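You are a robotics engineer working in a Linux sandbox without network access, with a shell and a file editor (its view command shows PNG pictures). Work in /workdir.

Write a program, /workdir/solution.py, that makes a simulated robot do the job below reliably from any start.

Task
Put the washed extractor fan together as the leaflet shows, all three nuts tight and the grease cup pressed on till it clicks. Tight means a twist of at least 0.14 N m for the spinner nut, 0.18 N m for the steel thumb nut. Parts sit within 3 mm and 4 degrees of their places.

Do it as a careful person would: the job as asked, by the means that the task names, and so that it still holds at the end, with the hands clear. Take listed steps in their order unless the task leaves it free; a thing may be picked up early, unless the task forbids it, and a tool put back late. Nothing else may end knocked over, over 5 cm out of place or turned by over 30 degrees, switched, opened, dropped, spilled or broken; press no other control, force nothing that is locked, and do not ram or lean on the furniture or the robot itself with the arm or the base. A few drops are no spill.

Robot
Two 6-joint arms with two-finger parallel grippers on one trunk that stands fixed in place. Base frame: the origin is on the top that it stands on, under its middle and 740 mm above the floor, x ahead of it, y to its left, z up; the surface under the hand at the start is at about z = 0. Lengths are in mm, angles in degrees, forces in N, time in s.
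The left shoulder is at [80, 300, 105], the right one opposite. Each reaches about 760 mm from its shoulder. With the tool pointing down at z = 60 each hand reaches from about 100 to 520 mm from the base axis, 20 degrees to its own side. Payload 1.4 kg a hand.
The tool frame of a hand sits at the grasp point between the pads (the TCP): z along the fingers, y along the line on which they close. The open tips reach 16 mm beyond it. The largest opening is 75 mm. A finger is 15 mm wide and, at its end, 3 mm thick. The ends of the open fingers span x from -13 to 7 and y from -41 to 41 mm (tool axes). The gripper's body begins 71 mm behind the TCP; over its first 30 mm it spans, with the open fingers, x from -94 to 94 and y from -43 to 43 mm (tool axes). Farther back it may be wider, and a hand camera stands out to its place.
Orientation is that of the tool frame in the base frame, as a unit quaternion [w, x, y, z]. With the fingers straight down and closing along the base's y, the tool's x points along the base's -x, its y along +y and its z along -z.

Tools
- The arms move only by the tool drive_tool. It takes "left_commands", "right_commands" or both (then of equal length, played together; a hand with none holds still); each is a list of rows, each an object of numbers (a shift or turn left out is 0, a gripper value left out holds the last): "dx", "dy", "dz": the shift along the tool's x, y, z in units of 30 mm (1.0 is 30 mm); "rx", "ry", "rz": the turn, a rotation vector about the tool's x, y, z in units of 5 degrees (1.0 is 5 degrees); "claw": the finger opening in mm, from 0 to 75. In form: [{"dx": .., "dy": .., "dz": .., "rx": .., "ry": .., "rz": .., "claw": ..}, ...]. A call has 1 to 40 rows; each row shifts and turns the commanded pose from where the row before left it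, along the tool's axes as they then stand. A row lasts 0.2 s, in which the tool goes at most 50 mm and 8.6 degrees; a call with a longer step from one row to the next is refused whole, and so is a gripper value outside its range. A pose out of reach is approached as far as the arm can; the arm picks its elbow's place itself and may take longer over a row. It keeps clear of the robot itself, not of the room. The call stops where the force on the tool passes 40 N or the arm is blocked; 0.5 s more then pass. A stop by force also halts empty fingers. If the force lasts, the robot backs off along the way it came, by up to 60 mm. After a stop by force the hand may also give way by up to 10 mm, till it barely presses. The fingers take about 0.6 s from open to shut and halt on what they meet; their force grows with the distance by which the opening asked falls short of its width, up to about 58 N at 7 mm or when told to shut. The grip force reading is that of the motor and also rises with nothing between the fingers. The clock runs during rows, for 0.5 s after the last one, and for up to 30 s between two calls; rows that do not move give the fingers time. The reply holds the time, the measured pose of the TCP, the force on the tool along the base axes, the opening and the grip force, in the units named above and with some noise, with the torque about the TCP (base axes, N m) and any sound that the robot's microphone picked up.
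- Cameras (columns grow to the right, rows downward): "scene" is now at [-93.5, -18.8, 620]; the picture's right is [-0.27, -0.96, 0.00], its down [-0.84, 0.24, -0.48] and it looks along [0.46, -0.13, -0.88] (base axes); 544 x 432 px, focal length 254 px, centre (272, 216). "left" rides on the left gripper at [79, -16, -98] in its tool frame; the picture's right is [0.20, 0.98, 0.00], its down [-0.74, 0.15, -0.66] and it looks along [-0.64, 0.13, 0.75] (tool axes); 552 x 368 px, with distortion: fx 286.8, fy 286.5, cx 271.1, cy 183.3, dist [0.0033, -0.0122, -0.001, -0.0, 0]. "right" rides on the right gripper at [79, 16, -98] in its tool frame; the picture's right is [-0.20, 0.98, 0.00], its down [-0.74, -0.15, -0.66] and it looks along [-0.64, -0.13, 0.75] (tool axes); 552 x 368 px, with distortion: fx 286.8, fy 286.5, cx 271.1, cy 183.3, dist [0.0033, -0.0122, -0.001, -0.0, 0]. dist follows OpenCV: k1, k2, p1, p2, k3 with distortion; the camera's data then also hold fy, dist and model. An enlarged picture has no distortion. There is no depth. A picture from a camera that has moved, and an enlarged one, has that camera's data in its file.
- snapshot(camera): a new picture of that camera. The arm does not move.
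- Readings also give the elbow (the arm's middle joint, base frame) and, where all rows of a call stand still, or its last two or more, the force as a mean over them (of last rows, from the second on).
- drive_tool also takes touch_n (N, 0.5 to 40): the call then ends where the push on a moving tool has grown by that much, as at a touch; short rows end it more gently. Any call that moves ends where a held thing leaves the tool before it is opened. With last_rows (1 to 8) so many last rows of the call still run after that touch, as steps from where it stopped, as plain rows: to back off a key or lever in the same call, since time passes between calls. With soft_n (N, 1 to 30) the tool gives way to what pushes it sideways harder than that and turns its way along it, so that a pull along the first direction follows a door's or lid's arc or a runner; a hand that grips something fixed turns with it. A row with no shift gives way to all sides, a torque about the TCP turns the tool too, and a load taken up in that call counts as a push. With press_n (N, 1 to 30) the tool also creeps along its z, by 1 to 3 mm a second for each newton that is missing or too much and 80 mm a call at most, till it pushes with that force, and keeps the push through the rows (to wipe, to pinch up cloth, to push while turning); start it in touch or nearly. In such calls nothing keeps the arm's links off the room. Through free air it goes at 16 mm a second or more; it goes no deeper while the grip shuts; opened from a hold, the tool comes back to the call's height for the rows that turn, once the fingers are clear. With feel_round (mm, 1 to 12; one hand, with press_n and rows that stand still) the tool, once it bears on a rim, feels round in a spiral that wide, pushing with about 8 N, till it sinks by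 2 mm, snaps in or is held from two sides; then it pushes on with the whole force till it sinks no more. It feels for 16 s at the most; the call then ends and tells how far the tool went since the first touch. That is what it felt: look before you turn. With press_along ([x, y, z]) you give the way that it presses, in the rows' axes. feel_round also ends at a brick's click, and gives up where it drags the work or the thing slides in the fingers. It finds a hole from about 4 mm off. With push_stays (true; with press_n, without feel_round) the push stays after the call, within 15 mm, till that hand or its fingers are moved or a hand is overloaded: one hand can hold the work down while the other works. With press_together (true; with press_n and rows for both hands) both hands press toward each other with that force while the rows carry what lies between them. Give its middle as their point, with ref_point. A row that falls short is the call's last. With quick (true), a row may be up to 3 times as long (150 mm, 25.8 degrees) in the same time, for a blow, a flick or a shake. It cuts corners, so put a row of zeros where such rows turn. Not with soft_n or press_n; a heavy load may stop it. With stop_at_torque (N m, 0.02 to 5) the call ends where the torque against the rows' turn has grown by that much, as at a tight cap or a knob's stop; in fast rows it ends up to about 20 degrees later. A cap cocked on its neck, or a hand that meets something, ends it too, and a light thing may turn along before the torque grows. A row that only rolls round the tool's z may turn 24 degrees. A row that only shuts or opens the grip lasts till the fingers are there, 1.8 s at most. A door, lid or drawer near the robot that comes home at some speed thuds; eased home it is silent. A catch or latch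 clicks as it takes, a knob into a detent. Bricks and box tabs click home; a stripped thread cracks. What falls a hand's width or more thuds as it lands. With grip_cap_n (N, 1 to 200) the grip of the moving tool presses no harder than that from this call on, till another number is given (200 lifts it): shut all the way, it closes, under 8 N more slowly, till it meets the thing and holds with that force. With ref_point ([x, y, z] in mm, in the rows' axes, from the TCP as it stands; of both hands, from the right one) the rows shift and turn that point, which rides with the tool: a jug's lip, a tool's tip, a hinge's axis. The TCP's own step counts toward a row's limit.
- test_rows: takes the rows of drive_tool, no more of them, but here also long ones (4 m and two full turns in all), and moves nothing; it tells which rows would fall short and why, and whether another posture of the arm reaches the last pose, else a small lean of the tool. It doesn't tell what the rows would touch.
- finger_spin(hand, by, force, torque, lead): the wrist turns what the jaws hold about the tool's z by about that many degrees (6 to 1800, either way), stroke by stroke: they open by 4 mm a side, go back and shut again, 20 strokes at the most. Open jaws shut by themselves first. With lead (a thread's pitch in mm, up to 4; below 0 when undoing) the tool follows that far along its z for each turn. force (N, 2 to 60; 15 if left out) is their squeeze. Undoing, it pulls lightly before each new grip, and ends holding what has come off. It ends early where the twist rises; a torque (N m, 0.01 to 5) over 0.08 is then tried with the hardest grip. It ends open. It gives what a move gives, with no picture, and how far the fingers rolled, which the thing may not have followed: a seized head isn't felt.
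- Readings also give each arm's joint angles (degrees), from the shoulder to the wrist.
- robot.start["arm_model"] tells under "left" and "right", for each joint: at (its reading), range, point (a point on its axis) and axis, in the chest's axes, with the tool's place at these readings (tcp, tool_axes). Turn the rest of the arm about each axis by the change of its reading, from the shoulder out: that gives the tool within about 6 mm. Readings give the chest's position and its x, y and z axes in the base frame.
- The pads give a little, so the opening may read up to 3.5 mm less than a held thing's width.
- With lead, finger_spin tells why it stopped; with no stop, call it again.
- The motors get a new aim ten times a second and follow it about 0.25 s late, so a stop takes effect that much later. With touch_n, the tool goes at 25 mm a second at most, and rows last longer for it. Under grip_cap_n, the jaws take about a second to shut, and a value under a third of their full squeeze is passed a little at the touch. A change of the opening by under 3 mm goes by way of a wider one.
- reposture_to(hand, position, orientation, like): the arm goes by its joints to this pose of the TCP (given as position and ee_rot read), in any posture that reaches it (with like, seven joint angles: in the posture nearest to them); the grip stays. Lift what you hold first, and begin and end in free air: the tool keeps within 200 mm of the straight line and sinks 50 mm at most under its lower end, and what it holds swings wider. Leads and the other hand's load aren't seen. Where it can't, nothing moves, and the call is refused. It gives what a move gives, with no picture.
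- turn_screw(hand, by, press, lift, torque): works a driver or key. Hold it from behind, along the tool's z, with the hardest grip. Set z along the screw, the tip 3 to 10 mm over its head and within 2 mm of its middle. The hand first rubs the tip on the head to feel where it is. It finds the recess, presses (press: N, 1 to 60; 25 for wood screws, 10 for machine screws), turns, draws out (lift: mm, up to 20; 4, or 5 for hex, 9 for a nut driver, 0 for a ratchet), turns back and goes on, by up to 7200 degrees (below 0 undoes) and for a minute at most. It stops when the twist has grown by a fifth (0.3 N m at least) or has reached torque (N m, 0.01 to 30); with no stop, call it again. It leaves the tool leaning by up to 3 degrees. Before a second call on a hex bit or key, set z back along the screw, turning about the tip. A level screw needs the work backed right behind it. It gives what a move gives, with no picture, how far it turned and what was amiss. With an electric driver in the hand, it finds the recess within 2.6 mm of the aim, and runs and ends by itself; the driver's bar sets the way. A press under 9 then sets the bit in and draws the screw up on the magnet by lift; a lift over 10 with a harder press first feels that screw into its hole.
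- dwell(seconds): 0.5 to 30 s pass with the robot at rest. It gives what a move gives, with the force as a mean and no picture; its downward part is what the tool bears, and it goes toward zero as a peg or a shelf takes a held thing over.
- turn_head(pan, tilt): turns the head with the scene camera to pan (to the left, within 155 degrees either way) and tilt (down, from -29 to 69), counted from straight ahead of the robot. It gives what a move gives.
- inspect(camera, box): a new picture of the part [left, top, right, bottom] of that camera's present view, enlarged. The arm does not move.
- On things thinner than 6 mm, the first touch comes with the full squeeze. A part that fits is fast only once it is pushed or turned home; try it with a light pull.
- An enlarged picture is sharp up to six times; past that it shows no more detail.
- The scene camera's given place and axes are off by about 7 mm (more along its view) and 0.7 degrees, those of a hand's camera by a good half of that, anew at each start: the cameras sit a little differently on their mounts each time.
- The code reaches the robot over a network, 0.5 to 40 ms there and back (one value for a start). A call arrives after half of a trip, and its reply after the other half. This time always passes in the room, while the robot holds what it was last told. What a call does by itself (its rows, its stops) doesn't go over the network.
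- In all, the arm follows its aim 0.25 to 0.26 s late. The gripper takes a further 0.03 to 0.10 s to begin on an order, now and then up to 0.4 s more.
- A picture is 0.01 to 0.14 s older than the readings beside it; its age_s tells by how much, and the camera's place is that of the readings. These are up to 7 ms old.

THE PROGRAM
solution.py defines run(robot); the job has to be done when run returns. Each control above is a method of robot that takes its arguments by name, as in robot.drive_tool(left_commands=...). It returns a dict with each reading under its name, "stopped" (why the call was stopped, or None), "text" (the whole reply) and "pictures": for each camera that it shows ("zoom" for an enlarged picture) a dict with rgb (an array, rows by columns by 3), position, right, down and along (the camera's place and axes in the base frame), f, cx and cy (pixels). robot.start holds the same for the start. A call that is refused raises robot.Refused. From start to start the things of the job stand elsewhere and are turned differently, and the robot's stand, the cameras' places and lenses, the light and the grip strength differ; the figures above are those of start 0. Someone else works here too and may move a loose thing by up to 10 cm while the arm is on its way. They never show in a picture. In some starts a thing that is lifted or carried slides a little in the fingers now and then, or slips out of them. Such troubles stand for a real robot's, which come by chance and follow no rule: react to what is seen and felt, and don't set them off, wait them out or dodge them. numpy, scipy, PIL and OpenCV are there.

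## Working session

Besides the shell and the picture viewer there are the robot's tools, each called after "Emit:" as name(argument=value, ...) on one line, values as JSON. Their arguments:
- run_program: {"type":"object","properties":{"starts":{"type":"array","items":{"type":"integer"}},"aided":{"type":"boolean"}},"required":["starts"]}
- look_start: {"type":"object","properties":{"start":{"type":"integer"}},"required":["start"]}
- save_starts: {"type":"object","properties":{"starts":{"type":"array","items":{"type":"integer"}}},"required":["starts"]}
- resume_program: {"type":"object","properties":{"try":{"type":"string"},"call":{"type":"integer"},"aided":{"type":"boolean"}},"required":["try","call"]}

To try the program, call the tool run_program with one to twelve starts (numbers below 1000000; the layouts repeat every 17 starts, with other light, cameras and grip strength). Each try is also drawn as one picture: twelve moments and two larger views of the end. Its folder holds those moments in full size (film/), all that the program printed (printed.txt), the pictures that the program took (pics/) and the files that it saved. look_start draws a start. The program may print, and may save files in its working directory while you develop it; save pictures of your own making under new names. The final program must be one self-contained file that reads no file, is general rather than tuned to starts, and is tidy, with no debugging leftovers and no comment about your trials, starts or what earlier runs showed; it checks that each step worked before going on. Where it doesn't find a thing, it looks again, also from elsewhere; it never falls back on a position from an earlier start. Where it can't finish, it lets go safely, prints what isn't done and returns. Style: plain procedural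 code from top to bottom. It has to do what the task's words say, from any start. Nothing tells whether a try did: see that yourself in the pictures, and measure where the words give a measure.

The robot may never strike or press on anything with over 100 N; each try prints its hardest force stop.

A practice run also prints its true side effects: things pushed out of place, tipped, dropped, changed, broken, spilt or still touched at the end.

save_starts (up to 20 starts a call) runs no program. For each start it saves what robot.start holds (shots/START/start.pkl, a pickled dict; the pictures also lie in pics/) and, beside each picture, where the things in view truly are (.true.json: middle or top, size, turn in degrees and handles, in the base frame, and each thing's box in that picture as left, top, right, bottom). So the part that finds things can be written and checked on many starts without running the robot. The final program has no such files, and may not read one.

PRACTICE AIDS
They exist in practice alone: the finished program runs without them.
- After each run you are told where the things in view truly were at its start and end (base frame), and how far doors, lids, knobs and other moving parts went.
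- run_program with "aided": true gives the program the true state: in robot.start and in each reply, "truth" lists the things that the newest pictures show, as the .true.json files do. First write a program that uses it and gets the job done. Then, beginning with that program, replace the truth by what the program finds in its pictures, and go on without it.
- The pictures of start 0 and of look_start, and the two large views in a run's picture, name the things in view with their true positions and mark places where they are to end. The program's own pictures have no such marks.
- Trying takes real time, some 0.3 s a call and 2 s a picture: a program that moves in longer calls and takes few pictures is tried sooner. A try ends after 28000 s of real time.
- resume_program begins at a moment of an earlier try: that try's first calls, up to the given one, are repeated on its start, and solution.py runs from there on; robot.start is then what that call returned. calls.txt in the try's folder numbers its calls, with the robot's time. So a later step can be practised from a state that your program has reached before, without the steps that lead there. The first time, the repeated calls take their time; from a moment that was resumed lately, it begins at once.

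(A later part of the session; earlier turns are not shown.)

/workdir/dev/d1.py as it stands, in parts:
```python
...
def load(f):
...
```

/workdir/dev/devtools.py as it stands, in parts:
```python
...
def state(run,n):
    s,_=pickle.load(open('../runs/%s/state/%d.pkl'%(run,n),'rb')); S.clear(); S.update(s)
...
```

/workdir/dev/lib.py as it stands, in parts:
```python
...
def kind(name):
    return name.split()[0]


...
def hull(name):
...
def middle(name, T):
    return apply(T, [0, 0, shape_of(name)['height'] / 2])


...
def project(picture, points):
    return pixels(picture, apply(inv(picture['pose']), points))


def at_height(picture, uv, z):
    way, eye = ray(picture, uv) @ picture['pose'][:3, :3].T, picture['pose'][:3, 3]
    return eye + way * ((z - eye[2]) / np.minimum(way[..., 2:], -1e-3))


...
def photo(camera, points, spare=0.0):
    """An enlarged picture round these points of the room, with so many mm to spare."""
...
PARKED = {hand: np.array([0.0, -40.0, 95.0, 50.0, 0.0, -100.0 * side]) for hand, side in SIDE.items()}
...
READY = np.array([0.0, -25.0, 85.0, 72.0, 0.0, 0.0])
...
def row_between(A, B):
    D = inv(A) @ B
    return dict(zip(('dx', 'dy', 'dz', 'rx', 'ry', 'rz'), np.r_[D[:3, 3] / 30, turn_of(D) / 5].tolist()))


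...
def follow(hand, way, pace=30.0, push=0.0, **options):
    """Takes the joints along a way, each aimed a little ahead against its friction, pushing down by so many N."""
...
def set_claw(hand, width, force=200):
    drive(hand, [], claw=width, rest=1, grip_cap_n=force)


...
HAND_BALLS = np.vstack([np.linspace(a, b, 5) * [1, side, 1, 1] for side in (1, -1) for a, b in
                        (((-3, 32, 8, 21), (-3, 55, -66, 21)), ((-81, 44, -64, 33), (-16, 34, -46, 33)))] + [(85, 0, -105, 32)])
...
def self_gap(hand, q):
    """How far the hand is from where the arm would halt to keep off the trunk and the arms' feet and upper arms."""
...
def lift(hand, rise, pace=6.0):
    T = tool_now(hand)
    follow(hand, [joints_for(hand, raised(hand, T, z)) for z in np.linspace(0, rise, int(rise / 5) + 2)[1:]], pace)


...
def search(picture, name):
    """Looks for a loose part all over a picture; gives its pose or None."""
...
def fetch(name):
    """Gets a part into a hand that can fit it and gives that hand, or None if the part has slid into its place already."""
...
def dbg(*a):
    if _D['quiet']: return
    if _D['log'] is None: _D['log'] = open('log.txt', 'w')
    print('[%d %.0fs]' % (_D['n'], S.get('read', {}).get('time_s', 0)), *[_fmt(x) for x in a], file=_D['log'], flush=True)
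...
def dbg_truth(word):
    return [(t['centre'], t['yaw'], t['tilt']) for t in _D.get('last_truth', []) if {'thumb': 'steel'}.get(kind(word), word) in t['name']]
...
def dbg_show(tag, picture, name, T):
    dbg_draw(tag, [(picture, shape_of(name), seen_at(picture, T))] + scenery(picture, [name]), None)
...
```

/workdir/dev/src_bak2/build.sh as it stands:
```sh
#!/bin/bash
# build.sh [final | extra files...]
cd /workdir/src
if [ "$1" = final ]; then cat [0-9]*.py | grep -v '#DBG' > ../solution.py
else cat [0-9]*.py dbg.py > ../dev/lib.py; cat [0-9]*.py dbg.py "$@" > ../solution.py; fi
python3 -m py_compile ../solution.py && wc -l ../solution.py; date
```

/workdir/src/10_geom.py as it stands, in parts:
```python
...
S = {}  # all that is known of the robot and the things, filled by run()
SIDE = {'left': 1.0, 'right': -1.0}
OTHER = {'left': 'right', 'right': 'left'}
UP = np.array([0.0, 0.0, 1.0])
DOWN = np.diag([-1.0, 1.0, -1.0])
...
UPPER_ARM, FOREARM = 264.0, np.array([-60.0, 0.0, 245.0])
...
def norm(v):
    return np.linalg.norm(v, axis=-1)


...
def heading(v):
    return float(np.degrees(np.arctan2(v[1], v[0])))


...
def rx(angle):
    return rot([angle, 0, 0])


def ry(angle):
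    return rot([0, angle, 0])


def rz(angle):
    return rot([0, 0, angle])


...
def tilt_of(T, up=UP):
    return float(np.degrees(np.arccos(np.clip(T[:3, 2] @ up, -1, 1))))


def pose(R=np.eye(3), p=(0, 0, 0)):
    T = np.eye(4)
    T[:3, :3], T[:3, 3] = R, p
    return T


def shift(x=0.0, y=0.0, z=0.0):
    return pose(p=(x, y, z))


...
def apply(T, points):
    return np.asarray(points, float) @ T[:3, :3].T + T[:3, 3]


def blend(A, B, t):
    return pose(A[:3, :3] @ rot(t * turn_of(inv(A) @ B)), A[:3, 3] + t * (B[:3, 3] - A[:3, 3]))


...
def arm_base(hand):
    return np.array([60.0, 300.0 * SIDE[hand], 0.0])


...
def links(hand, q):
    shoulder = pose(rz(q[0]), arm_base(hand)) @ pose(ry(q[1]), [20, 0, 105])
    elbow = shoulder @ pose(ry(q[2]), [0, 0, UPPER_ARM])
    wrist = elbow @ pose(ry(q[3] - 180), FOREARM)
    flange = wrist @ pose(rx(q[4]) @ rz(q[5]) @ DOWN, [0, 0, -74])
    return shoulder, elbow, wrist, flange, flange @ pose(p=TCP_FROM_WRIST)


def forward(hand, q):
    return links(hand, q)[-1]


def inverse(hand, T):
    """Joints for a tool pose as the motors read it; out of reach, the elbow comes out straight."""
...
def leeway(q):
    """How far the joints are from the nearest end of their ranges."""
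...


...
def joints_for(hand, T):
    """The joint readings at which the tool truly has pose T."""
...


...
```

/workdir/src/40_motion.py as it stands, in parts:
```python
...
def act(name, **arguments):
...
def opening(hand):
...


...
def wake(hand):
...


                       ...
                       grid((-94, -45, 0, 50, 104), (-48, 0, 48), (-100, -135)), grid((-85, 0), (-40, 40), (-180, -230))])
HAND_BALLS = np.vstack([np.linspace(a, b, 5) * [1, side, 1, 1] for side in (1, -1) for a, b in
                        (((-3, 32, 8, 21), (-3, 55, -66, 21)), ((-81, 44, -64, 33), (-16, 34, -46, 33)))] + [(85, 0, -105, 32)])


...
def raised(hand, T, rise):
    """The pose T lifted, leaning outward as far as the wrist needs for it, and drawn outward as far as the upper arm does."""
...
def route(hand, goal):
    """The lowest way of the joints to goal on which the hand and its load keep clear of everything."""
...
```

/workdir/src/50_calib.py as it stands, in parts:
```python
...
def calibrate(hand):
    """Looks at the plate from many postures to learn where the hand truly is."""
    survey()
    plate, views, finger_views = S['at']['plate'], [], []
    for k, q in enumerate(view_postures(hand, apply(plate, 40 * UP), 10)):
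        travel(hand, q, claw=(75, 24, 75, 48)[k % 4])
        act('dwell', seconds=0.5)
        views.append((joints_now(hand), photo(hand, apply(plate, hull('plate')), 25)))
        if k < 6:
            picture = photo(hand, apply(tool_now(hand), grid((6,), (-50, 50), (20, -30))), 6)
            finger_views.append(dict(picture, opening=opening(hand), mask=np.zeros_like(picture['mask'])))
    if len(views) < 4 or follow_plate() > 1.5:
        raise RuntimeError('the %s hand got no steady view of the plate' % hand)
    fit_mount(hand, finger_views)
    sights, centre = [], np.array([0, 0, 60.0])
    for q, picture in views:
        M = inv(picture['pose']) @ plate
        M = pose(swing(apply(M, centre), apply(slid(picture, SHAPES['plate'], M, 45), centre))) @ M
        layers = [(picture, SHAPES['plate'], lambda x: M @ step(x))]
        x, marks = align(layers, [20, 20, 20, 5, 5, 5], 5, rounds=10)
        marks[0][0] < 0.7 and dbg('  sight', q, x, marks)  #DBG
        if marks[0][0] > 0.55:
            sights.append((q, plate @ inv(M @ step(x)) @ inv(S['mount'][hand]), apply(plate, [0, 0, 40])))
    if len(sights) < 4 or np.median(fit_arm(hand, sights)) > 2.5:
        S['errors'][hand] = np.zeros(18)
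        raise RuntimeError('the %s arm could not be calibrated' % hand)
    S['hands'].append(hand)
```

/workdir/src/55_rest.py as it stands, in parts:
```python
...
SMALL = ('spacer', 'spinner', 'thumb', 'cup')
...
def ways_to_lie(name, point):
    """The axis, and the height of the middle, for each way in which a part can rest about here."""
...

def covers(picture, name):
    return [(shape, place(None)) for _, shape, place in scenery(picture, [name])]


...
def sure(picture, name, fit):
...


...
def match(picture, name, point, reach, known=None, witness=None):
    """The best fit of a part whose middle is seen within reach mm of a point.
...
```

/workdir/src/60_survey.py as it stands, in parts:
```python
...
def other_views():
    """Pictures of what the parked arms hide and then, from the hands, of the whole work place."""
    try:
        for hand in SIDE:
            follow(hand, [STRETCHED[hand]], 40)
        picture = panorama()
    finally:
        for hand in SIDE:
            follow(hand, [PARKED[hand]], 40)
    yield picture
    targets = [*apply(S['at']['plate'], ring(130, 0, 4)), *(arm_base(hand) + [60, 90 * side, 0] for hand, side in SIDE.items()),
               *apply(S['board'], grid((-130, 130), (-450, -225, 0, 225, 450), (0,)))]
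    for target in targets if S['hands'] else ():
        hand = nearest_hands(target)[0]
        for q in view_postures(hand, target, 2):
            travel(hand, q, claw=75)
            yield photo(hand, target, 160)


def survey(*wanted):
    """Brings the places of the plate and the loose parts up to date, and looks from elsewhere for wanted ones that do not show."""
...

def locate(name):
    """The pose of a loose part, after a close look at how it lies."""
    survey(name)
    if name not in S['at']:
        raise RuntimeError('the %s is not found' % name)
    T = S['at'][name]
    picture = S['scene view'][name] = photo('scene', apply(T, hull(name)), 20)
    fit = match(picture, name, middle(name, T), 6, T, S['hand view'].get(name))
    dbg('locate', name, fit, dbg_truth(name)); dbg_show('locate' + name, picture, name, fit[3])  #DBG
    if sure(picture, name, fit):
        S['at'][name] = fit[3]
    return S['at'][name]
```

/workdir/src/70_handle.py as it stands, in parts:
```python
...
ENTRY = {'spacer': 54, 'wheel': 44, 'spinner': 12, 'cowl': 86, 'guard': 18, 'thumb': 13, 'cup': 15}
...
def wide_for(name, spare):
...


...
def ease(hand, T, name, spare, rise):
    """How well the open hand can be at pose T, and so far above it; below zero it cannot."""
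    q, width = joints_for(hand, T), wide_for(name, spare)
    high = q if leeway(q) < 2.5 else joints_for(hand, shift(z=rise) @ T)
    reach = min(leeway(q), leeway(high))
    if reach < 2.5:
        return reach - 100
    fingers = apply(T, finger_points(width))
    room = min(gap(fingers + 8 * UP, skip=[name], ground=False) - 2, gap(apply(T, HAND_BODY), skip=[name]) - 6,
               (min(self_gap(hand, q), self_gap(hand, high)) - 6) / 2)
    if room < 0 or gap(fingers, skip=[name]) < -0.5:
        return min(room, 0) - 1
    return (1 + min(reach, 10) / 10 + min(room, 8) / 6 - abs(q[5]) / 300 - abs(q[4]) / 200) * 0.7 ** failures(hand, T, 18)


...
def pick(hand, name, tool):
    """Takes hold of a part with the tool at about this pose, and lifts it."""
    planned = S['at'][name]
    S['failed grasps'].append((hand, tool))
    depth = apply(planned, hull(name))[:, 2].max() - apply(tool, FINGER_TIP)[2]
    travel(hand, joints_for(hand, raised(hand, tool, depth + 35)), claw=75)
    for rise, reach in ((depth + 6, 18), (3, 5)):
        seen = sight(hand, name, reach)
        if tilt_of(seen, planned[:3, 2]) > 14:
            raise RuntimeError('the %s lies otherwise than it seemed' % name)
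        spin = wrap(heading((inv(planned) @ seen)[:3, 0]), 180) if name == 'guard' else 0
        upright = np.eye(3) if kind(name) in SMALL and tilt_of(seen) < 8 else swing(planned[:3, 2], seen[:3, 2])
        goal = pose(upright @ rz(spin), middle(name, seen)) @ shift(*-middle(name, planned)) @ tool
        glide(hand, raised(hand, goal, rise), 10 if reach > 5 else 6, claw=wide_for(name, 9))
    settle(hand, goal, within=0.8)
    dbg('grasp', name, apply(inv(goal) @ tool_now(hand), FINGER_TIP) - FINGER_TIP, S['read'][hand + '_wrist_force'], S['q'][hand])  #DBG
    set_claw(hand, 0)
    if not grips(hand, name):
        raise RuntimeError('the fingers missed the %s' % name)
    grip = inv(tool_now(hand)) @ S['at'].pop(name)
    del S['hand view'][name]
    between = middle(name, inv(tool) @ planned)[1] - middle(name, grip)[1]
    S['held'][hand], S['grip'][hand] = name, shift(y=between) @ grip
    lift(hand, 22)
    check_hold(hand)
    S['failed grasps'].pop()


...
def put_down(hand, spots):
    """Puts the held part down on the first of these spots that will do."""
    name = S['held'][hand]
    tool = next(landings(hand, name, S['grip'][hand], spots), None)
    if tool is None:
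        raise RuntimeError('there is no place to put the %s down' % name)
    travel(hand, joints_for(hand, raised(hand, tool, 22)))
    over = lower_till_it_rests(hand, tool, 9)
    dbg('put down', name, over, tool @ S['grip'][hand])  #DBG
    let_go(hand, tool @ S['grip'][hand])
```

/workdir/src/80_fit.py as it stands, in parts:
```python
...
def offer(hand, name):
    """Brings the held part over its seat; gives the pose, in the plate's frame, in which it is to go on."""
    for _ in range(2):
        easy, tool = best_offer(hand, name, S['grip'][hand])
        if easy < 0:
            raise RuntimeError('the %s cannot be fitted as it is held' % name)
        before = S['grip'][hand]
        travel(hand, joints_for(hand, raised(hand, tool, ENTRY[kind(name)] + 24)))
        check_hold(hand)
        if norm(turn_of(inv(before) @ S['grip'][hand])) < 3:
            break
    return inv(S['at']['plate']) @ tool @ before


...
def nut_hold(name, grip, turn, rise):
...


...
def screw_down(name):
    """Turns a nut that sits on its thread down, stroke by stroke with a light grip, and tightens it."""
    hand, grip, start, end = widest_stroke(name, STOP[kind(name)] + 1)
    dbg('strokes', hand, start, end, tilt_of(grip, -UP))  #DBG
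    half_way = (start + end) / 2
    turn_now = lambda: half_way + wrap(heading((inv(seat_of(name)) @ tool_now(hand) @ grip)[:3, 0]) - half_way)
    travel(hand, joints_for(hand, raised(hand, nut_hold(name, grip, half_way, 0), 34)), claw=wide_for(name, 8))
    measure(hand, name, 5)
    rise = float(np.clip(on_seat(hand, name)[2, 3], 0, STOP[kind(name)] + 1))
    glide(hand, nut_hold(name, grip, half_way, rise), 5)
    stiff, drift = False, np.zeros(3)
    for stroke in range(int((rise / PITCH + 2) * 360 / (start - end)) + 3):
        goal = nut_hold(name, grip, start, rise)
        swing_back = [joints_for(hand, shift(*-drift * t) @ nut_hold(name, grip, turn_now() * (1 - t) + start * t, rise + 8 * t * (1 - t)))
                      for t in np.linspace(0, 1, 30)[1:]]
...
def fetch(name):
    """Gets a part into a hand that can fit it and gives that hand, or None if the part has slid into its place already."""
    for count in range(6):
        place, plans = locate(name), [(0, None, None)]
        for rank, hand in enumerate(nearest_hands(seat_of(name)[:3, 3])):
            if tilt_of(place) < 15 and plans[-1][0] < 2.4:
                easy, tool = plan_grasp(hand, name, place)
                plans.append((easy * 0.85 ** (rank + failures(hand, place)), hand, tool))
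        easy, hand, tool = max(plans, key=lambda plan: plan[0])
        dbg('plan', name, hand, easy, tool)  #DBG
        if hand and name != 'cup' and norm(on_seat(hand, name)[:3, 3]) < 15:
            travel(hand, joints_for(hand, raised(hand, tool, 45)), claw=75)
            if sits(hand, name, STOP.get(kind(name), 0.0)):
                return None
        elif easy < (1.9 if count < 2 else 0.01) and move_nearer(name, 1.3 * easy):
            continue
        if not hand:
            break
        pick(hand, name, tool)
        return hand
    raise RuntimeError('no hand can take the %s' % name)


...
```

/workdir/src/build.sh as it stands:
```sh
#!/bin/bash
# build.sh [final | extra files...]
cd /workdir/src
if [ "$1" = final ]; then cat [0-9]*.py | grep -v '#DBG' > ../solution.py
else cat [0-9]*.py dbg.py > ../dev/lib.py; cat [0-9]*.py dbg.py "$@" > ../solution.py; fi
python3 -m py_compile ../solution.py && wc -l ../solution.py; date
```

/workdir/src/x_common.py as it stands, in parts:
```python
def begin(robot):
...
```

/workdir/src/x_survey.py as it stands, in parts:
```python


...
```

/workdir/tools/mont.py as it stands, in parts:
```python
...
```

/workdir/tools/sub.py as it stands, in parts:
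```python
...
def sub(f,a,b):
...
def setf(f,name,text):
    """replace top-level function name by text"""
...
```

```bash
cd /workdir/dev; cat ../src/x_t5.py; ls; ls ../runs/018_start16; cat > t.py <<'E'
from devtools import *
for run in ('025_start44',):
    L=open('../runs/%s/log.txt'%run).read().split('\n')
    for i,l in enumerate(L):
        if 'fell short' in l:
            n=int(L[i+1][1:].split()[0]); state(run,n); hand='right'; q=S['q'][hand]
            shoulder, elbow, wrist, fl, tool = links(hand, q)
            pts=apply(tool,HAND_BALLS[:,:3]); out=[]
            o=hand
            for a,b,r in ((arm_base(o) + [18, -80, 43], arm_base(o) + [18, 80, 43], 15),(shoulder[:3,3],apply(shoulder,[-62,0,UPPER_ARM]),35),(0*UP,700*UP,15)):
                al=np.clip((pts-a)@(b-a)/norm(b-a)**2,0,1); d=norm(pts-a-al[:,None]*(b-a))-HAND_BALLS[:,3]-r
                out.append('%.1f@%d %s'%(d.min(),d.argmin(),pts[d.argmin()]))
            print(run,n,q,'tcp',tool[:3,3],'self %.1f'%self_gap(hand,q),out)
E
python3 t.py; grep 'would meet' ../runs/025_start44/log.txt | cut -c1-200
```

```text
def run(robot):
    begin(robot)
    for hand in SIDE:
        lift(hand, 130, 25); follow(hand, [READY, PARKED[hand]], 40); S['parked'][hand] = True
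    hand='left'
    follow(hand,[READY],40)
    A=forward(hand,S['aim'][hand]); rng=np.random.default_rng(1); out=[]
    while len(out)<420:
        pole=len(out)>=340
        sw=rng.uniform(-70,70) if not pole else rng.uniform(-120,-80)
        R=rz(sw)@ry(-rng.uniform(-40,35))@rx(rng.uniform(-25,25))@rz(rng.uniform(-115,115))@DOWN
        z=rng.uniform(18,150)
        if pole:
            y=rng.uniform(-60,160); B=pose(rz(25)@R,[220,y,z]); C=pose(R,[-10,y,z])
        else:
            f=R@TCP_FROM_WRIST; f[2]=0
            B=pose(R,arm_base(hand)+f+rz(sw)@[280,0,z]); C=pose(R,arm_base(hand)+f+rz(sw)@[70,0,z])
        if leeway(inverse(hand,B))<3: continue
        rows=[row_between(A,B)]+[row_between(blend(B,C,k/35),blend(B,C,(k+1)/35)) for k in range(35)]
        try: r=robot.test_rows(left_commands=rows)
        except Exception as e: out.append((B,C,str(e))); continue
        out.append((B,C,r['text']))
        if len(out)%20==0: pickle.dump(out,open('tr.pkl','wb'))
        if time.time()-_D['t0']>400: break
    pickle.dump(out,open('tr.pkl','wb')); print(len(out), out[0][2][-900:])
ba.py
cal2.pkl
d1.py
d2.py
d3.py
d4.py
devtools.py
devutil.py
e.py
e1.py
e2.py
kin.py
lib.py
models0.py
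p1.py
p2.py
p3.py
plan_all.py
poses1.pkl
poses2.pkl
s1.py
s2.py
s3.py
s4.py
s5.py
src_bak1
src_bak2
t.py
t1.py
t10.py
t11.py
t12.py
t13.py
t14.py
t15.py
t16.py
t17.py
t2.py
t3.py
t4.py
t5.py
t6.py
t7.py
t8.py
t9.py
vis0.py
calls.txt
film
film.png
pics
printed.txt
solution.py
tr.pkl
025_start44 314 [123.6  -16.23 135.05  55.1  -13.41  96.  ] tcp [  6.8  -73.3   69.08] self 14.9 ['86.7@7 [ -12.93 -144.27  107.45]', '73.8@5 [ -35.75 -169.6   107.93]', '14.9@10 [-14.66 -48.77  63.23]']
025_start44 359 [ 76.64 -12.31 132.79  56.2   16.53 -86.7 ] tcp [ 22.81 -69.62  69.66] self 11.7 ['63.5@15 [ 108.75 -132.56  104.95]', '86.4@15 [ 108.75 -132.56  104.95]', '11.7@0 [ 29.19 -37.7   63.54]']
[312 350s]    ! drive_tool None (right hand out of reach, approached as far as the arm can: row 3 (row 3: the arm would meet the robot's body; short by 9.0 mm and 0.0 degrees))
[357 406s]    ! drive_tool None (right hand out of reach, approached as far as the arm can: row 3 (row 3: the arm would meet the robot's body; short by 9.0 mm and 0.0 degrees))
```

View /workdir/runs/025_start44/dbg/0314_trouble.jpg

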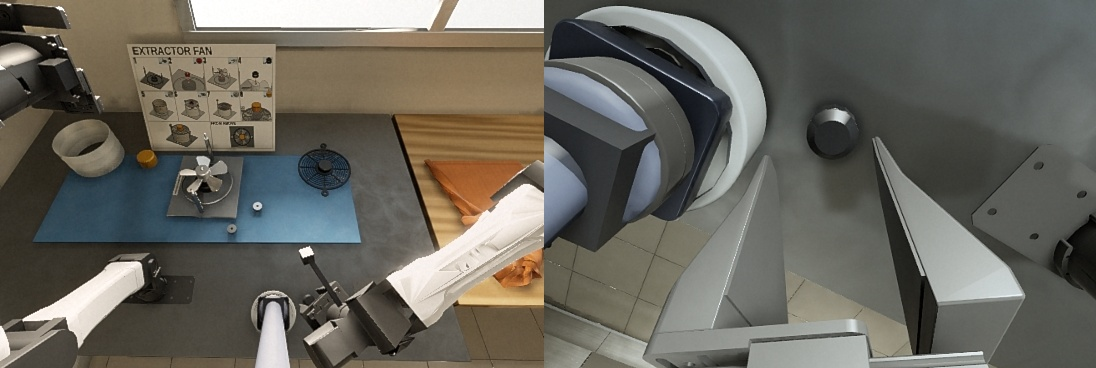

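```bash
cd /workdir/src; mkdir -p ../dev/old; mv x_t*.py x_common.py x_survey.py ../dev/old/; cat > x_t6.py <<'E'
def run(robot):
    begin(robot)
    for hand in SIDE:
        lift(hand, 130, 25); follow(hand, [READY, PARKED[hand]], 40); S['parked'][hand] = True
    hand='right'
    follow(hand,[READY],40)
    A=forward(hand,S['aim'][hand]); out=[]
    for width in (75,44):
        set_claw(hand,width); rng=np.random.default_rng(1); n=0
        while n<260:
            a=rng.uniform(-130,20); r=rng.uniform(55,130)
            p=rz(a)@[r,0,0]
            if n>=160: p=arm_base('left')+rz(rng.uniform(-90,-20))@[rng.uniform(90,190),0,0]
            sw=heading(p-arm_base(hand))
            R=rz(sw)@ry(-rng.uniform(-25,35))@rx(rng.uniform(-25,25))@rz(rng.uniform(-115,115))@DOWN
            B=pose(R,p+[0,0,130]); C=pose(R,p+[0,0,18])
            if min(leeway(inverse(hand,B)),leeway(inverse(hand,C)))<3 or self_gap(hand,inverse(hand,B))<-8: continue
            rows=[row_between(A,B)]+[row_between(blend(B,C,k/35),blend(B,C,(k+1)/35)) for k in range(35)]
            n+=1
            try: r=robot.test_rows(right_commands=rows)
            except Exception as e: out.append((width,B,C,str(e))); continue
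            out.append((width,B,C,r['text']))
    pickle.dump(out,open('tr.pkl','wb')); print(len(out))
E
./build.sh x_t6.py; cat ../dev/s5.py | head -50
```

```text
1948 ../solution.py
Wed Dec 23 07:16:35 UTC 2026
from devtools import *
last_state('017_start16','trouble'); q=S['q']['left']; print(q,opening('left'),[self_gap('left',q,w).round(1) for w in (42,75)])
T=tool_now('left'); print(T[:3,3])
for r in (0,10,20,30): 
    q=joints_for('left',shift(z=r)@T); print(r,[self_gap('left',q,w).round(1) for w in (42,75)])
```

Emit:
run_program(starts=[44], aided=true)

```text
start 44: the program ran to its end; ended at 47 s after 529 calls; force stops 0; side effects: none; picture: runs/026_start44/film.png
truly, at the start (base frame, mm): fan motor plate middle [375.0, 206.0, 68.0], turned 179.0 degrees; shaft spacer middle [237.0, -160.0, 13.0], turned 132.0 degrees; fan wheel middle [218.0, 417.0, 24.0], turned 23.0 degrees; fan cowl middle [486.0, 587.0, 53.0], turned 78.0 degrees; wire guard middle [449.0, -159.0, 18.0], turned -4.0 degrees; spinner nut middle [34.0, -85.0, 10.0], turned -91.0 degrees; steel thumb nut middle [294.0, 49.0, 16.0], turned 112.0 degrees; steel thumb nut middle [220.0, 116.0, 16.0], turned -127.0 degrees; grease cup middle [470.0, 415.0, 24.0], turned -163.0 degrees; blue prep board middle [345.0, 215.0, 4.0], turned -89.0 degrees; fan leaflet middle [624.0, 212.0, 133.0], turned -90.0 degrees; orange t-shirt middle [284.0, -642.0, 10.0], its own corners (two of the hem, then the upper outer ends) [[492.0, -809.0, 2.0], [489.0, -501.0, 14.0], [261.0, -527.0, 12.0], [259.0, -774.0, 4.0]], the middle of its top edge [83.0, -627.0, 13.0], 63% lying open
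truly, at the end (base frame, mm): fan motor plate middle [375.0, 206.0, 68.0], turned 179.0 degrees; shaft spacer middle [237.0, -160.0, 13.0], turned 132.0 degrees; fan wheel middle [218.0, 417.0, 24.0], turned 23.0 degrees; fan cowl middle [486.0, 587.0, 53.0], turned 78.0 degrees; wire guard middle [449.0, -159.0, 18.0], turned -4.0 degrees; spinner nut middle [34.0, -85.0, 10.0], turned -91.0 degrees; steel thumb nut middle [294.0, 49.0, 16.0], turned 112.0 degrees; steel thumb nut middle [220.0, 116.0, 16.0], turned -127.0 degrees; grease cup middle [470.0, 415.0, 24.0], turned -163.0 degrees
520
```

```bash
cd /workdir/dev; cat > s6.py <<'E'
from devtools import *
out=pickle.load(open('../runs/026_start44/tr.pkl','rb'))
def first(t):
    m=re.findall(r'row (\d+)[^;]*?robot.s body',t)
    return int(m[0]) if m else None
if __name__=='__main__':
    for o in out[:3]: print([l for l in o[3].split('\n') if 'row' in l][0][:400])
    a=[first(o[3]) for o in out]
    print(list(zip(a[:260],a[260:]))[:120])
E
python3 s6.py
```

```text
right hand would fall short: row 1, 2, 3, 4, 5, 6, 7, 8 (row 1: joint 4 at its end (1 is at the shoulder); short by 244.0 mm and 35.0 degrees; another posture of the arm reaches the last pose)
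right hand would fall short: row 1 (row 1: joint 4 at its end (1 is at the shoulder); short by 217.0 mm and 40.0 degrees; another posture of the arm reaches the last pose)
right hand would fall short: row 1, 2, 3, 4, 5, 6, 7, 8, 9, 10, 11, 12, 13, 14, 15, 16, 17, 18, 19, 20, 21, 22, 23, 24, 25, 26, 27, 28, 29, 30, 31, 32, 33, 34, 35, 36 (row 1: joint 4 at its end (1 is at the shoulder); short by 345.0 mm and 129.0 degrees; no clear posture reaches the last pose from here)
[(None, None), (None, None), (None, None), (3, None), (None, None), (None, None), (None, None), (None, None), (None, None), (26, 26), (None, None), (None, None), (19, 29), (None, None), (None, None), (None, None), (None, None), (None, None), (1, 1), (None, None), (None, None), (1, 1), (1, 1), (None, None), (None, None), (1, 1), (None, None), (None, None), (None, None), (13, 27), (None, None), (25, 35), (None, None), (None, None), (25, None), (None, None), (None, None), (30, None), (28, None), (None, None), (14, 25), (None, None), (34, None), (None, None), (None, None), (None, None), (None, None), (None, None), (None, None), (None, None), (27, 35), (None, None), (None, None), (None, None), (None, None), (25, 30), (None, None), (None, None), (12, 24), (None, None), (31, None), (15, 26), (None, None), (None, None), (22, 35), (6, 13), (None, None), (None, None), (None, None), (29, 27), (None, None), (None, None), (22, 32), (None, None), (None, None), (None, None), (32, 32), (13, 34), (None, None), (None, None), (None, None), (25, 25), (None, None), (23, 34), (None, None), (4, 6), (1, 1), (10, 25), (None, None), (None, None), (1, 1), (31, 28), (36, 36), (27, 30), (None, None), (25, 23), (2, None), (None, None), (25, None), (11, None), (None, None), (None, None), (None, None), (None, None), (None, None), (None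, None), (None, None), (None, None), (None, None), (None, None), (None, None), (None, None), (29, 27), (None, None), (None, None), (None, None), (None, None), (None, None), (None, None), (None, None)]
```

```bash
cd /workdir/dev; cat > s7.py <<'E'
from s6 import *
from scipy.optimize import least_squares
D=[]
for i,(w,B,C,t) in enumerate(out):
    m=re.search(r'fall short: row ([\d, ]+)',t); bad=set(int(v) for v in m.group(1).replace(',',' ').split()) if m else set()
    good=[k for k in range(1,37) if k not in bad]
    if not good: continue
    k=max(good); T=blend(B,C,(k-1+0.5*(k<36))/35)
    D.append((w,T,k<36,i%260<160,[blend(B,C,(g-1)/35) for g in good[::4]]))
def balls(w,P):
    return np.vstack([np.linspace(a, b, 5) * [1, side, 1, 1] for side in (1, -1) for a, b in
                        (((P[0], w/2+P[1], P[2], 21), (P[3], w/2+P[4], -66, 21)), ((-81, 44+P[5]*(w-75)/2, -64, 33), (-16, 34+P[6]*(w-75)/2, -46, 33)))] + [(85, 0, -105, 32)])
def g(w,T,P,pole):
    b=balls(w,P); pts=apply(T,b[:,:3]); o=arm_base('left'); G=[]
    caps=((0*UP,700*UP,15),(0*UP,P[7]*UP,P[8])) if pole else ((o+[18,-80,43],o+[18,80,43],P[9]),(o+[20,0,60],o+[0,0,130],P[10]))
    for a,c,r in caps:
        al=np.clip((pts-a)@(c-a)/norm(c-a)**2,0,1); G.append((norm(pts-a-al[:,None]*(c-a))-b[:,3]-r).min())
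    return min(G)
def res(P):
    return np.array([g(w,T,P,p) if hit else min(0,g(w,T,P,p)) for w,T,hit,p,fr in D])
P0=np.array([-3,-5.5,8,-3,17.5,0,0,40,35,19,45.])
r=least_squares(lambda P:np.r_[res(P),(P-P0)*0.1],P0,loss='soft_l1',f_scale=2)
for P in (P0,r.x):
    print(P); R=res(P)
    for pole in (True,False):
        for W in (75,44):
            h=np.array([x for x,d in zip(R,D) if d[2] and d[3]==pole and d[0]==W]); f=np.array([x for x,d in zip(R,D) if not d[2] and d[3]==pole and d[0]==W])
            print(pole,W,len(h),np.percentile(h,[0,10,50,90,95,100]),'free',len(f),np.sort(f)[:4])
E
python3 s7.py
```

```text
[-3.  -5.5  8.  -3.  17.5  0.   0.  40.  35.  19.  45. ]
True 75 57 [-6.78 -3.05  4.24 11.03 32.08 38.63] free 71 [-4.21 -3.57 -3.48 -3.16]
True 44 42 [-8.16 -5.28  2.01 10.28 18.27 47.38] free 90 [-5.02 -4.21 -3.57 -3.48]
False 75 42 [-21.07 -17.81  -3.28   4.78   7.53  10.3 ] free 53 [-1.1  0.   0.   0. ]
False 44 36 [-21.52 -18.03  -8.71   5.68   8.21   9.52] free 60 [-1.1  0.   0.   0. ]
[-4.57  4.59  0.31 -0.47 14.79  0.23  0.46 23.76 44.96 16.43 37.28]
True 75 57 [-10.19  -4.9    1.33   9.95  24.35  39.  ] free 71 [-7.07 -4.21 -3.57 -3.48]
True 44 42 [-7.78 -5.3   1.08  7.78 17.36 44.65] free 90 [-4.48 -4.28 -3.48 -2.9 ]
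False 75 42 [-13.19  -8.42   0.5    9.42  15.19  19.35] free 53 [0. 0. 0. 0.]
False 44 36 [-17.81 -10.23  -1.74  11.43  11.98  12.65] free 60 [-0.63  0.    0.    0.  ]
```

```bash
cd /workdir/dev; cat > e.py <<'E'
from sub import *
sub('40_motion.py','''HAND_BALLS = np.vstack([np.linspace(a, b, 5) * [1, side, 1, 1] for side in (1, -1) for a, b in
                        (((-3, 32, 8, 21), (-3, 55, -66, 21)), ((-81, 44, -64, 33), (-16, 34, -46, 33)))] + [(85, 0, -105, 32)])
''','''# the open hand as the robot keeps it off itself: x, y, z, radius, and how far y follows the opening
HAND_BALLS = np.vstack([np.linspace(a, b, 5) * [1, side, 1, 1, side] for side in (1, -1) for a, b in (
    ((-3, 35, 8, 21, 0.5), (-3, 55, -66, 21, 0.5)), ((-81, 44, -64, 33, 0), (-16, 34, -46, 33, 0.15)))] + [(85, 0, -105, 32, 0)])
''')
setf('40_motion.py','self_gap','''
def self_gap(hand, q, width=None):
    """How far the hand is from where the arm would halt to keep off the trunk and the arms' feet and upper arms."""
    shoulder, elbow, wrist, _, tool = links(hand, q)
    arm = np.vstack([np.linspace(elbow[:3, 3], wrist[:3, 3], 6), np.linspace(wrist[:3, 3], apply(tool, [-44, 0, -90]), 4)])
    shut = 75 - (opening(hand) if width is None else width)
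    points, gaps = apply(tool, HAND_BALLS[:, :3] - HAND_BALLS[:, 4:] * [0, shut, 0]), [norm(arm[:, :2]).min() - 72]
    own, other = arm_base(hand), arm_base(OTHER[hand])
    for a, b, radius in ((own + [18, -80, 43], own + [18, 80, 43], 15), (shoulder[:3, 3], apply(shoulder, [-62, 0, UPPER_ARM]), 35),
                         (other + [18, -80, 43], other + [18, 80, 43], 19), (other + [20, 0, 60], other + [0, 0, 130], 45),
                         (0 * UP, 700 * UP, 15), (0 * UP, 36 * UP, 40)):
        along = np.clip((points - a) @ (b - a) / norm(b - a) ** 2, 0, 1)
        gaps.append((norm(points - a - along[:, None] * (b - a)) - HAND_BALLS[:, 3] - radius).min())
    return min(gaps)
''')
setf('40_motion.py','travel','''
def travel(hand, goal):
    """Takes the arm through free air to the joints goal."""
    wake(hand)
    follow(hand, route(hand, goal), 25.0 if S['held'][hand] else 40.0)


def hover(hand, T, rise, claw=None):
    """Takes the hand, opened so wide, to so far over pose T."""
    if claw is not None:
        set_claw(hand, claw)
    travel(hand, joints_for(hand, raised(hand, T, rise)))
''')
sub('50_calib.py',"        travel(hand, q, claw=(75, 24, 75, 48)[k % 4])\n        act('dwell', seconds=0.5)\n","        travel(hand, q)\n        set_claw(hand, (75, 24, 75, 48)[k % 4])\n")
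sub('60_survey.py',"            travel(hand, q, claw=75)\n","            travel(hand, q)\n            set_claw(hand, 75)\n")
sub('70_handle.py',"min(self_gap(hand, q), self_gap(hand, high))","min(self_gap(hand, q, width), self_gap(hand, high, width))")
sub('70_handle.py',"travel(hand, joints_for(hand, raised(hand, tool, depth + 35)), claw=75)","hover(hand, tool, depth + 35, wide_for(name, 9))")
sub('70_handle.py',"10 if reach > 5 else 6, claw=wide_for(name, 9))","10 if reach > 5 else 6)")
sub('70_handle.py',"travel(hand, joints_for(hand, raised(hand, tool, 22)))","hover(hand, tool, 22)")
sub('80_fit.py',"travel(hand, joints_for(hand, raised(hand, tool, ENTRY[kind(name)] + 24)))","hover(hand, tool, ENTRY[kind(name)] + 24)")
sub('80_fit.py',"travel(hand, joints_for(hand, raised(hand, nut_hold(name, grip, half_way, 0), 34)), claw=wide_for(name, 8))","hover(hand, nut_hold(name, grip, half_way, 0), 34, wide_for(name, 8))")
sub('80_fit.py',"travel(hand, joints_for(hand, raised(hand, tool, 45)), claw=75)","hover(hand, tool, 45, wide_for(name, 9))")
setf('60_survey.py','locate','''
def locate(name):
    """The pose of a loose part, after a close look at how it lies."""
    survey(name)
    if name not in S['at']:
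        raise RuntimeError('the %s is not found' % name)
    T = S['at'][name]
    picture = S['scene view'][name] = photo('scene', apply(T, hull(name)), 20)
    fit = match(picture, name, middle(name, T), 6, T, S['hand view'].get(name))
    dbg('locate', name, fit, dbg_truth(name)); dbg_show('locate' + name, picture, name, fit[3])  #DBG
    S['at'][name] = grounded(picture, name, fit[3] if sure(picture, name, fit) else T)
    return S['at'][name]
''')
sub('55_rest.py','def covers(','''def grounded(picture, name, T):
    """The pose T moved along the line of sight, where one camera is unsure, to the height at which a small part can rest so."""
    centre = middle(name, T)
    axis, height = max(ways_to_lie(name, centre), key=lambda way: way[0] @ T[:3, 2])
    if kind(name) not in SMALL or tilt_of(T, axis) > 12 or abs(height - centre[2]) > 12:
        return T
    return shift(*at_height(picture, project(picture, centre), height) - centre) @ T


def covers(''')
E
PYTHONPATH=../tools python3 e.py; ../src/build.sh x_full.py; cat plan_all.py
```

```text
1949 ../solution.py
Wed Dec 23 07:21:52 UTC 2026
# dry run of the planner for every part in order
from devtools import *
import lib, time
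lib.pick=None
def dry(run):
    last_state(run,'calibrated'); S['failed grasps']=[]; out=[]; t0=time.time()
    def go(hand,q):
        if S['parked'][hand]: S['q'][hand]=READY.copy(); S['parked'][hand]=False
        route(hand,q); S['q'][hand]=q
    def pick(hand,name,tool):
        planned=S['at'][name]; depth=apply(planned,hull(name))[:,2].max()-apply(tool,FINGER_TIP)[2]
        S['read'][hand+'_grip_width']=75
        go(hand,joints_for(hand,raised(hand,tool,depth+35))); raised(hand,tool,depth+6)
        S['held'][hand]=name; S['grip'][hand]=inv(tool)@S['at'].pop(name); S['q'][hand]=joints_for(hand,raised(hand,tool,22)); S['read'][hand+'_grip_width']=GRASPS[kind(name)][1]
        g=S['grip'][hand]; out.append('%s%d'%(hand[0].upper(),round(-np.degrees(np.arctan2(g[0,2],-g[2,2])))))
    def done(hand,tool,name):
        S['at'][name]=tool@S['grip'][hand]; S['held'][hand]=None; S['q'][hand]=joints_for(hand,raised(hand,tool,35)); route(hand,READY); S['parked'][hand]=True
    def put_down(hand,spots):
        name=S['held'][hand]; tool=next(landings(hand,name,S['grip'][hand],spots)); go(hand,joints_for(hand,raised(hand,tool,22))); done(hand,tool,name)
        T=S['at'][name]; out.append('>t%d'%tilt_of(T))
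        if 1<tilt_of(T)<30: S['at'][name]=shift(*middle(name,T)[:2],ground_under(T[:3,3]))
    lib.pick=pick; lib.put_down=put_down
    for name in ORDER:
        out.append('| '+name[:3])
        try:
            if name not in S['at']: raise RuntimeError('missing')
            for _ in range(4):
                place=S['at'][name]; got=None
                for hand in nearest_hands(seat_of(name)[:3,3]) if tilt_of(place)<15 else ():
                    easy,tool=plan_grasp(hand,name,place)
                    if easy>0: pick(hand,name,tool); got=hand; break
                if got: break
                move_nearer(name)
            e,tool=best_offer(hand,name,S['grip'][hand]); go(hand,joints_for(hand,raised(hand,tool,ENTRY[kind(name)]+24))); done(hand,tool,name)
            out.append('e%.1f'%easy)
            S['fitted'].append(name)
            if kind(name) in NUTS:
                h,g,a,b=widest_stroke(name,STOP[kind(name)]+1); out.append('%s%d:%d'%(h[0],tilt_of(g,-UP)+.5,a-b))
        except RuntimeError as e:
            out.append('FAIL(%s)'%e); S['at'][name]=seat_of(name); S['fitted'].append(name); S['held']=dict.fromkeys(SIDE)
    print(run[9:],'%ds'%(time.time()-t0),' '.join(out),flush=True)
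for a in sys.argv[1:]:
    for f in sorted(glob.glob('../runs/'+a)): dry(f.split('/')[-1])
```

```bash
cd /workdir/dev; python3 - <<'E'
s=open('plan_all.py').read()
a=s.index("            for _ in range(4):"); b=s.index("            e,tool=best_offer")
s=s[:a]+"            hand=fetch(name)\n"+s[b:]
s=s.replace("out.append('e%.1f'%easy)","out.append('e%.1f'%e)").replace("S['read'][hand+'_grip_width']=75","S['read'][hand+'_grip_width']=wide_for(name,9); sg=self_gap(hand,joints_for(hand,tool))")
s=s.replace("out.append('%s%d'%(hand[0].upper(),round(-np.degrees(np.arctan2(g[0,2],-g[2,2])))))","out.append('%s%d'%(hand[0].upper(),round(-np.degrees(np.arctan2(g[0,2],-g[2,2]))))+('s%d'%sg if sg<20 else ''))")
s=s.replace("lib.pick=pick;","lib.locate=lambda name: S['at'].__setitem__(name,grounded(dict(pose=S['scene'],f=500,cx=0,cy=0),name,S['at'][name])) or S['at'][name]; lib.pick=pick;")
open('plan_all.py','w').write(s)
E
(python3 plan_all.py '025_start4[34678]' '020_start[13]' '020_start15' > /tmp/a.txt &  python3 plan_all.py '025_start3*' '025_start4[02]' '025_start50' '020_start[57]' '020_start11'> /tmp/b.txt; wait); cat /tmp/a.txt /tmp/b.txt
```

```text
43 12s | spa L10 e3.1 | whe L10 e3.3 | spi L10 e3.3 l0:200 | cow L20 e3.3 | gua L25 e3.2 | thu L10 e3.3 l0:200 | thu L15 e3.1 l25:140 | cup L15 e3.3
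44 23s | spa L15 e3.1 | whe L10 e3.3 | spi FAIL(no clear way for the left arm) | cow L15 e3.2 | gua R25 >t0 L10 e3.3 | thu L10 e3.2 l0:200 | thu L15 e3.2 l25:145 | cup L10 e3.2
46 22s | spa L10 e2.9 | whe L10 e3.3 | spi L10 e3.2 l0:200 | cow L15 e3.2 | gua R0 >t0 L10 e3.3 | thu L10 e3.2 l0:200 | thu L25 e2.9 l0:200 | cup L10 e3.2
47 35s | spa R-55s14 >t18 R10 e3.3 | whe R10 e3.3 | spi R10 e3.3 r0:200 | cow L5 >t0 R15 e3.3 | gua R10 e3.3 | thu R10 e3.3 r0:200 | thu R10 e3.2 r5:200 | cup R10 e3.3
48 22s | spa R10 e2.9 | whe R10 e3.3 | spi R10 e3.2 r0:200 | cow L15 >t0 R15 e3.1 | gua R10 e3.3 | thu R10 e3.0 r0:200 | thu R10 e3.3 r5:200 | cup R25 e3.1
1 16s | spa L25 e3.0 | whe L10 e3.3 | spi L10 e3.1 l0:200 | cow L15 e3.3 | gua R15 e3.3 | thu R25 e3.2 l0:200 | thu FAIL(the left hand cannot rise here) | cup L10 e3.1
3 15s | spa L10 e3.0 | whe L10 e3.3 | spi L10 e3.1 l0:200 | cow L15 e3.3 | gua R15 e3.3 | thu L10 e3.1 l0:200 | thu L20s13 e3.2 l0:200 | cup L10 e3.1
15 33s | spa L10 e3.2 | whe L10 e3.3 | spi L15 e3.2 l0:200 | cow L20 e3.3 | gua R25 e3.1 | thu L35 >t0 L15 e3.2 l20:150 | thu L-60 >t23 L10 e3.2 l0:200 | cup L15 e3.2
34 15s | spa R10 e3.1 | whe R10 e3.3 | spi R10 e3.2 r0:200 | cow L30 e3.3 | gua R10 e3.3 | thu R15 e3.2 r5:200 | thu R15 e2.8 r0:180 | cup R30 e3.1
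36 20s | spa L10 e3.3 | whe L10 e3.3 | spi L10 e3.3 l0:200 | cow L20 e3.3 | gua R25 >t0 L15 e3.3 | thu L15 e3.2 l20:140 | thu L20 e3.3 l0:200 | cup L15 e3.2
38 22s | spa L10 e3.2 | whe L10 e3.3 | spi R15 e3.0 l0:200 | cow L15 e3.3 | gua R20 e3.2 | thu R15 e3.2 r15:155 | thu L10 e3.2 l0:200 | cup L15 e3.2
40 24s | spa R10 e3.2 | whe R10 e3.3 | spi R10 e3.3 r0:200 | cow L25 >t0 R15 e3.1 | gua R10 e3.3 | thu R10 e3.3 r0:200 | thu R15 e3.2 r5:200 | cup R10 e3.1
42 18s | spa FAIL(missing) | whe L10 e3.3 | spi L10 e3.2 l0:200 | cow L15 e3.3 | gua R15 e3.2 | thu L15 FAIL(no clear way for the left arm) | thu L10 e3.2 l5:200 | cup L10 e3.2
50 17s | spa L10 e3.2 | whe L10 e3.3 | spi L10 e3.2 l0:200 | cow L20 e3.3 | gua L30 e3.3 | thu R20 e3.1 l25:135 | thu L10 e3.2 l0:200 | cup L15 e3.2
5 17s | spa L10 e3.2 | whe L10 e3.3 | spi L10 e3.3 l0:200 | cow L15 e3.3 | gua L20 e3.2 | thu L10 e3.3 l0:200 | thu L15 e3.2 l0:200 | cup L10 e3.3
7 12s | spa L10 e3.0 | whe L10 e3.3 | spi L20 e3.2 l0:200 | cow L20 e3.3 | gua R25 e3.1 | thu L30 e3.2 l35:140 | thu L10 e3.2 l0:200 | cup L15 e3.2
11 27s | spa L15 e3.2 | whe L10 e3.3 | spi L-10 >t0 L10 e3.2 l0:200 | cow L15 e3.1 | gua R20 e3.3 | thu R15 e3.2 r15:165 | thu R-5 >t0 L10 e3.2 l0:200 | cup L15 e3.2
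```

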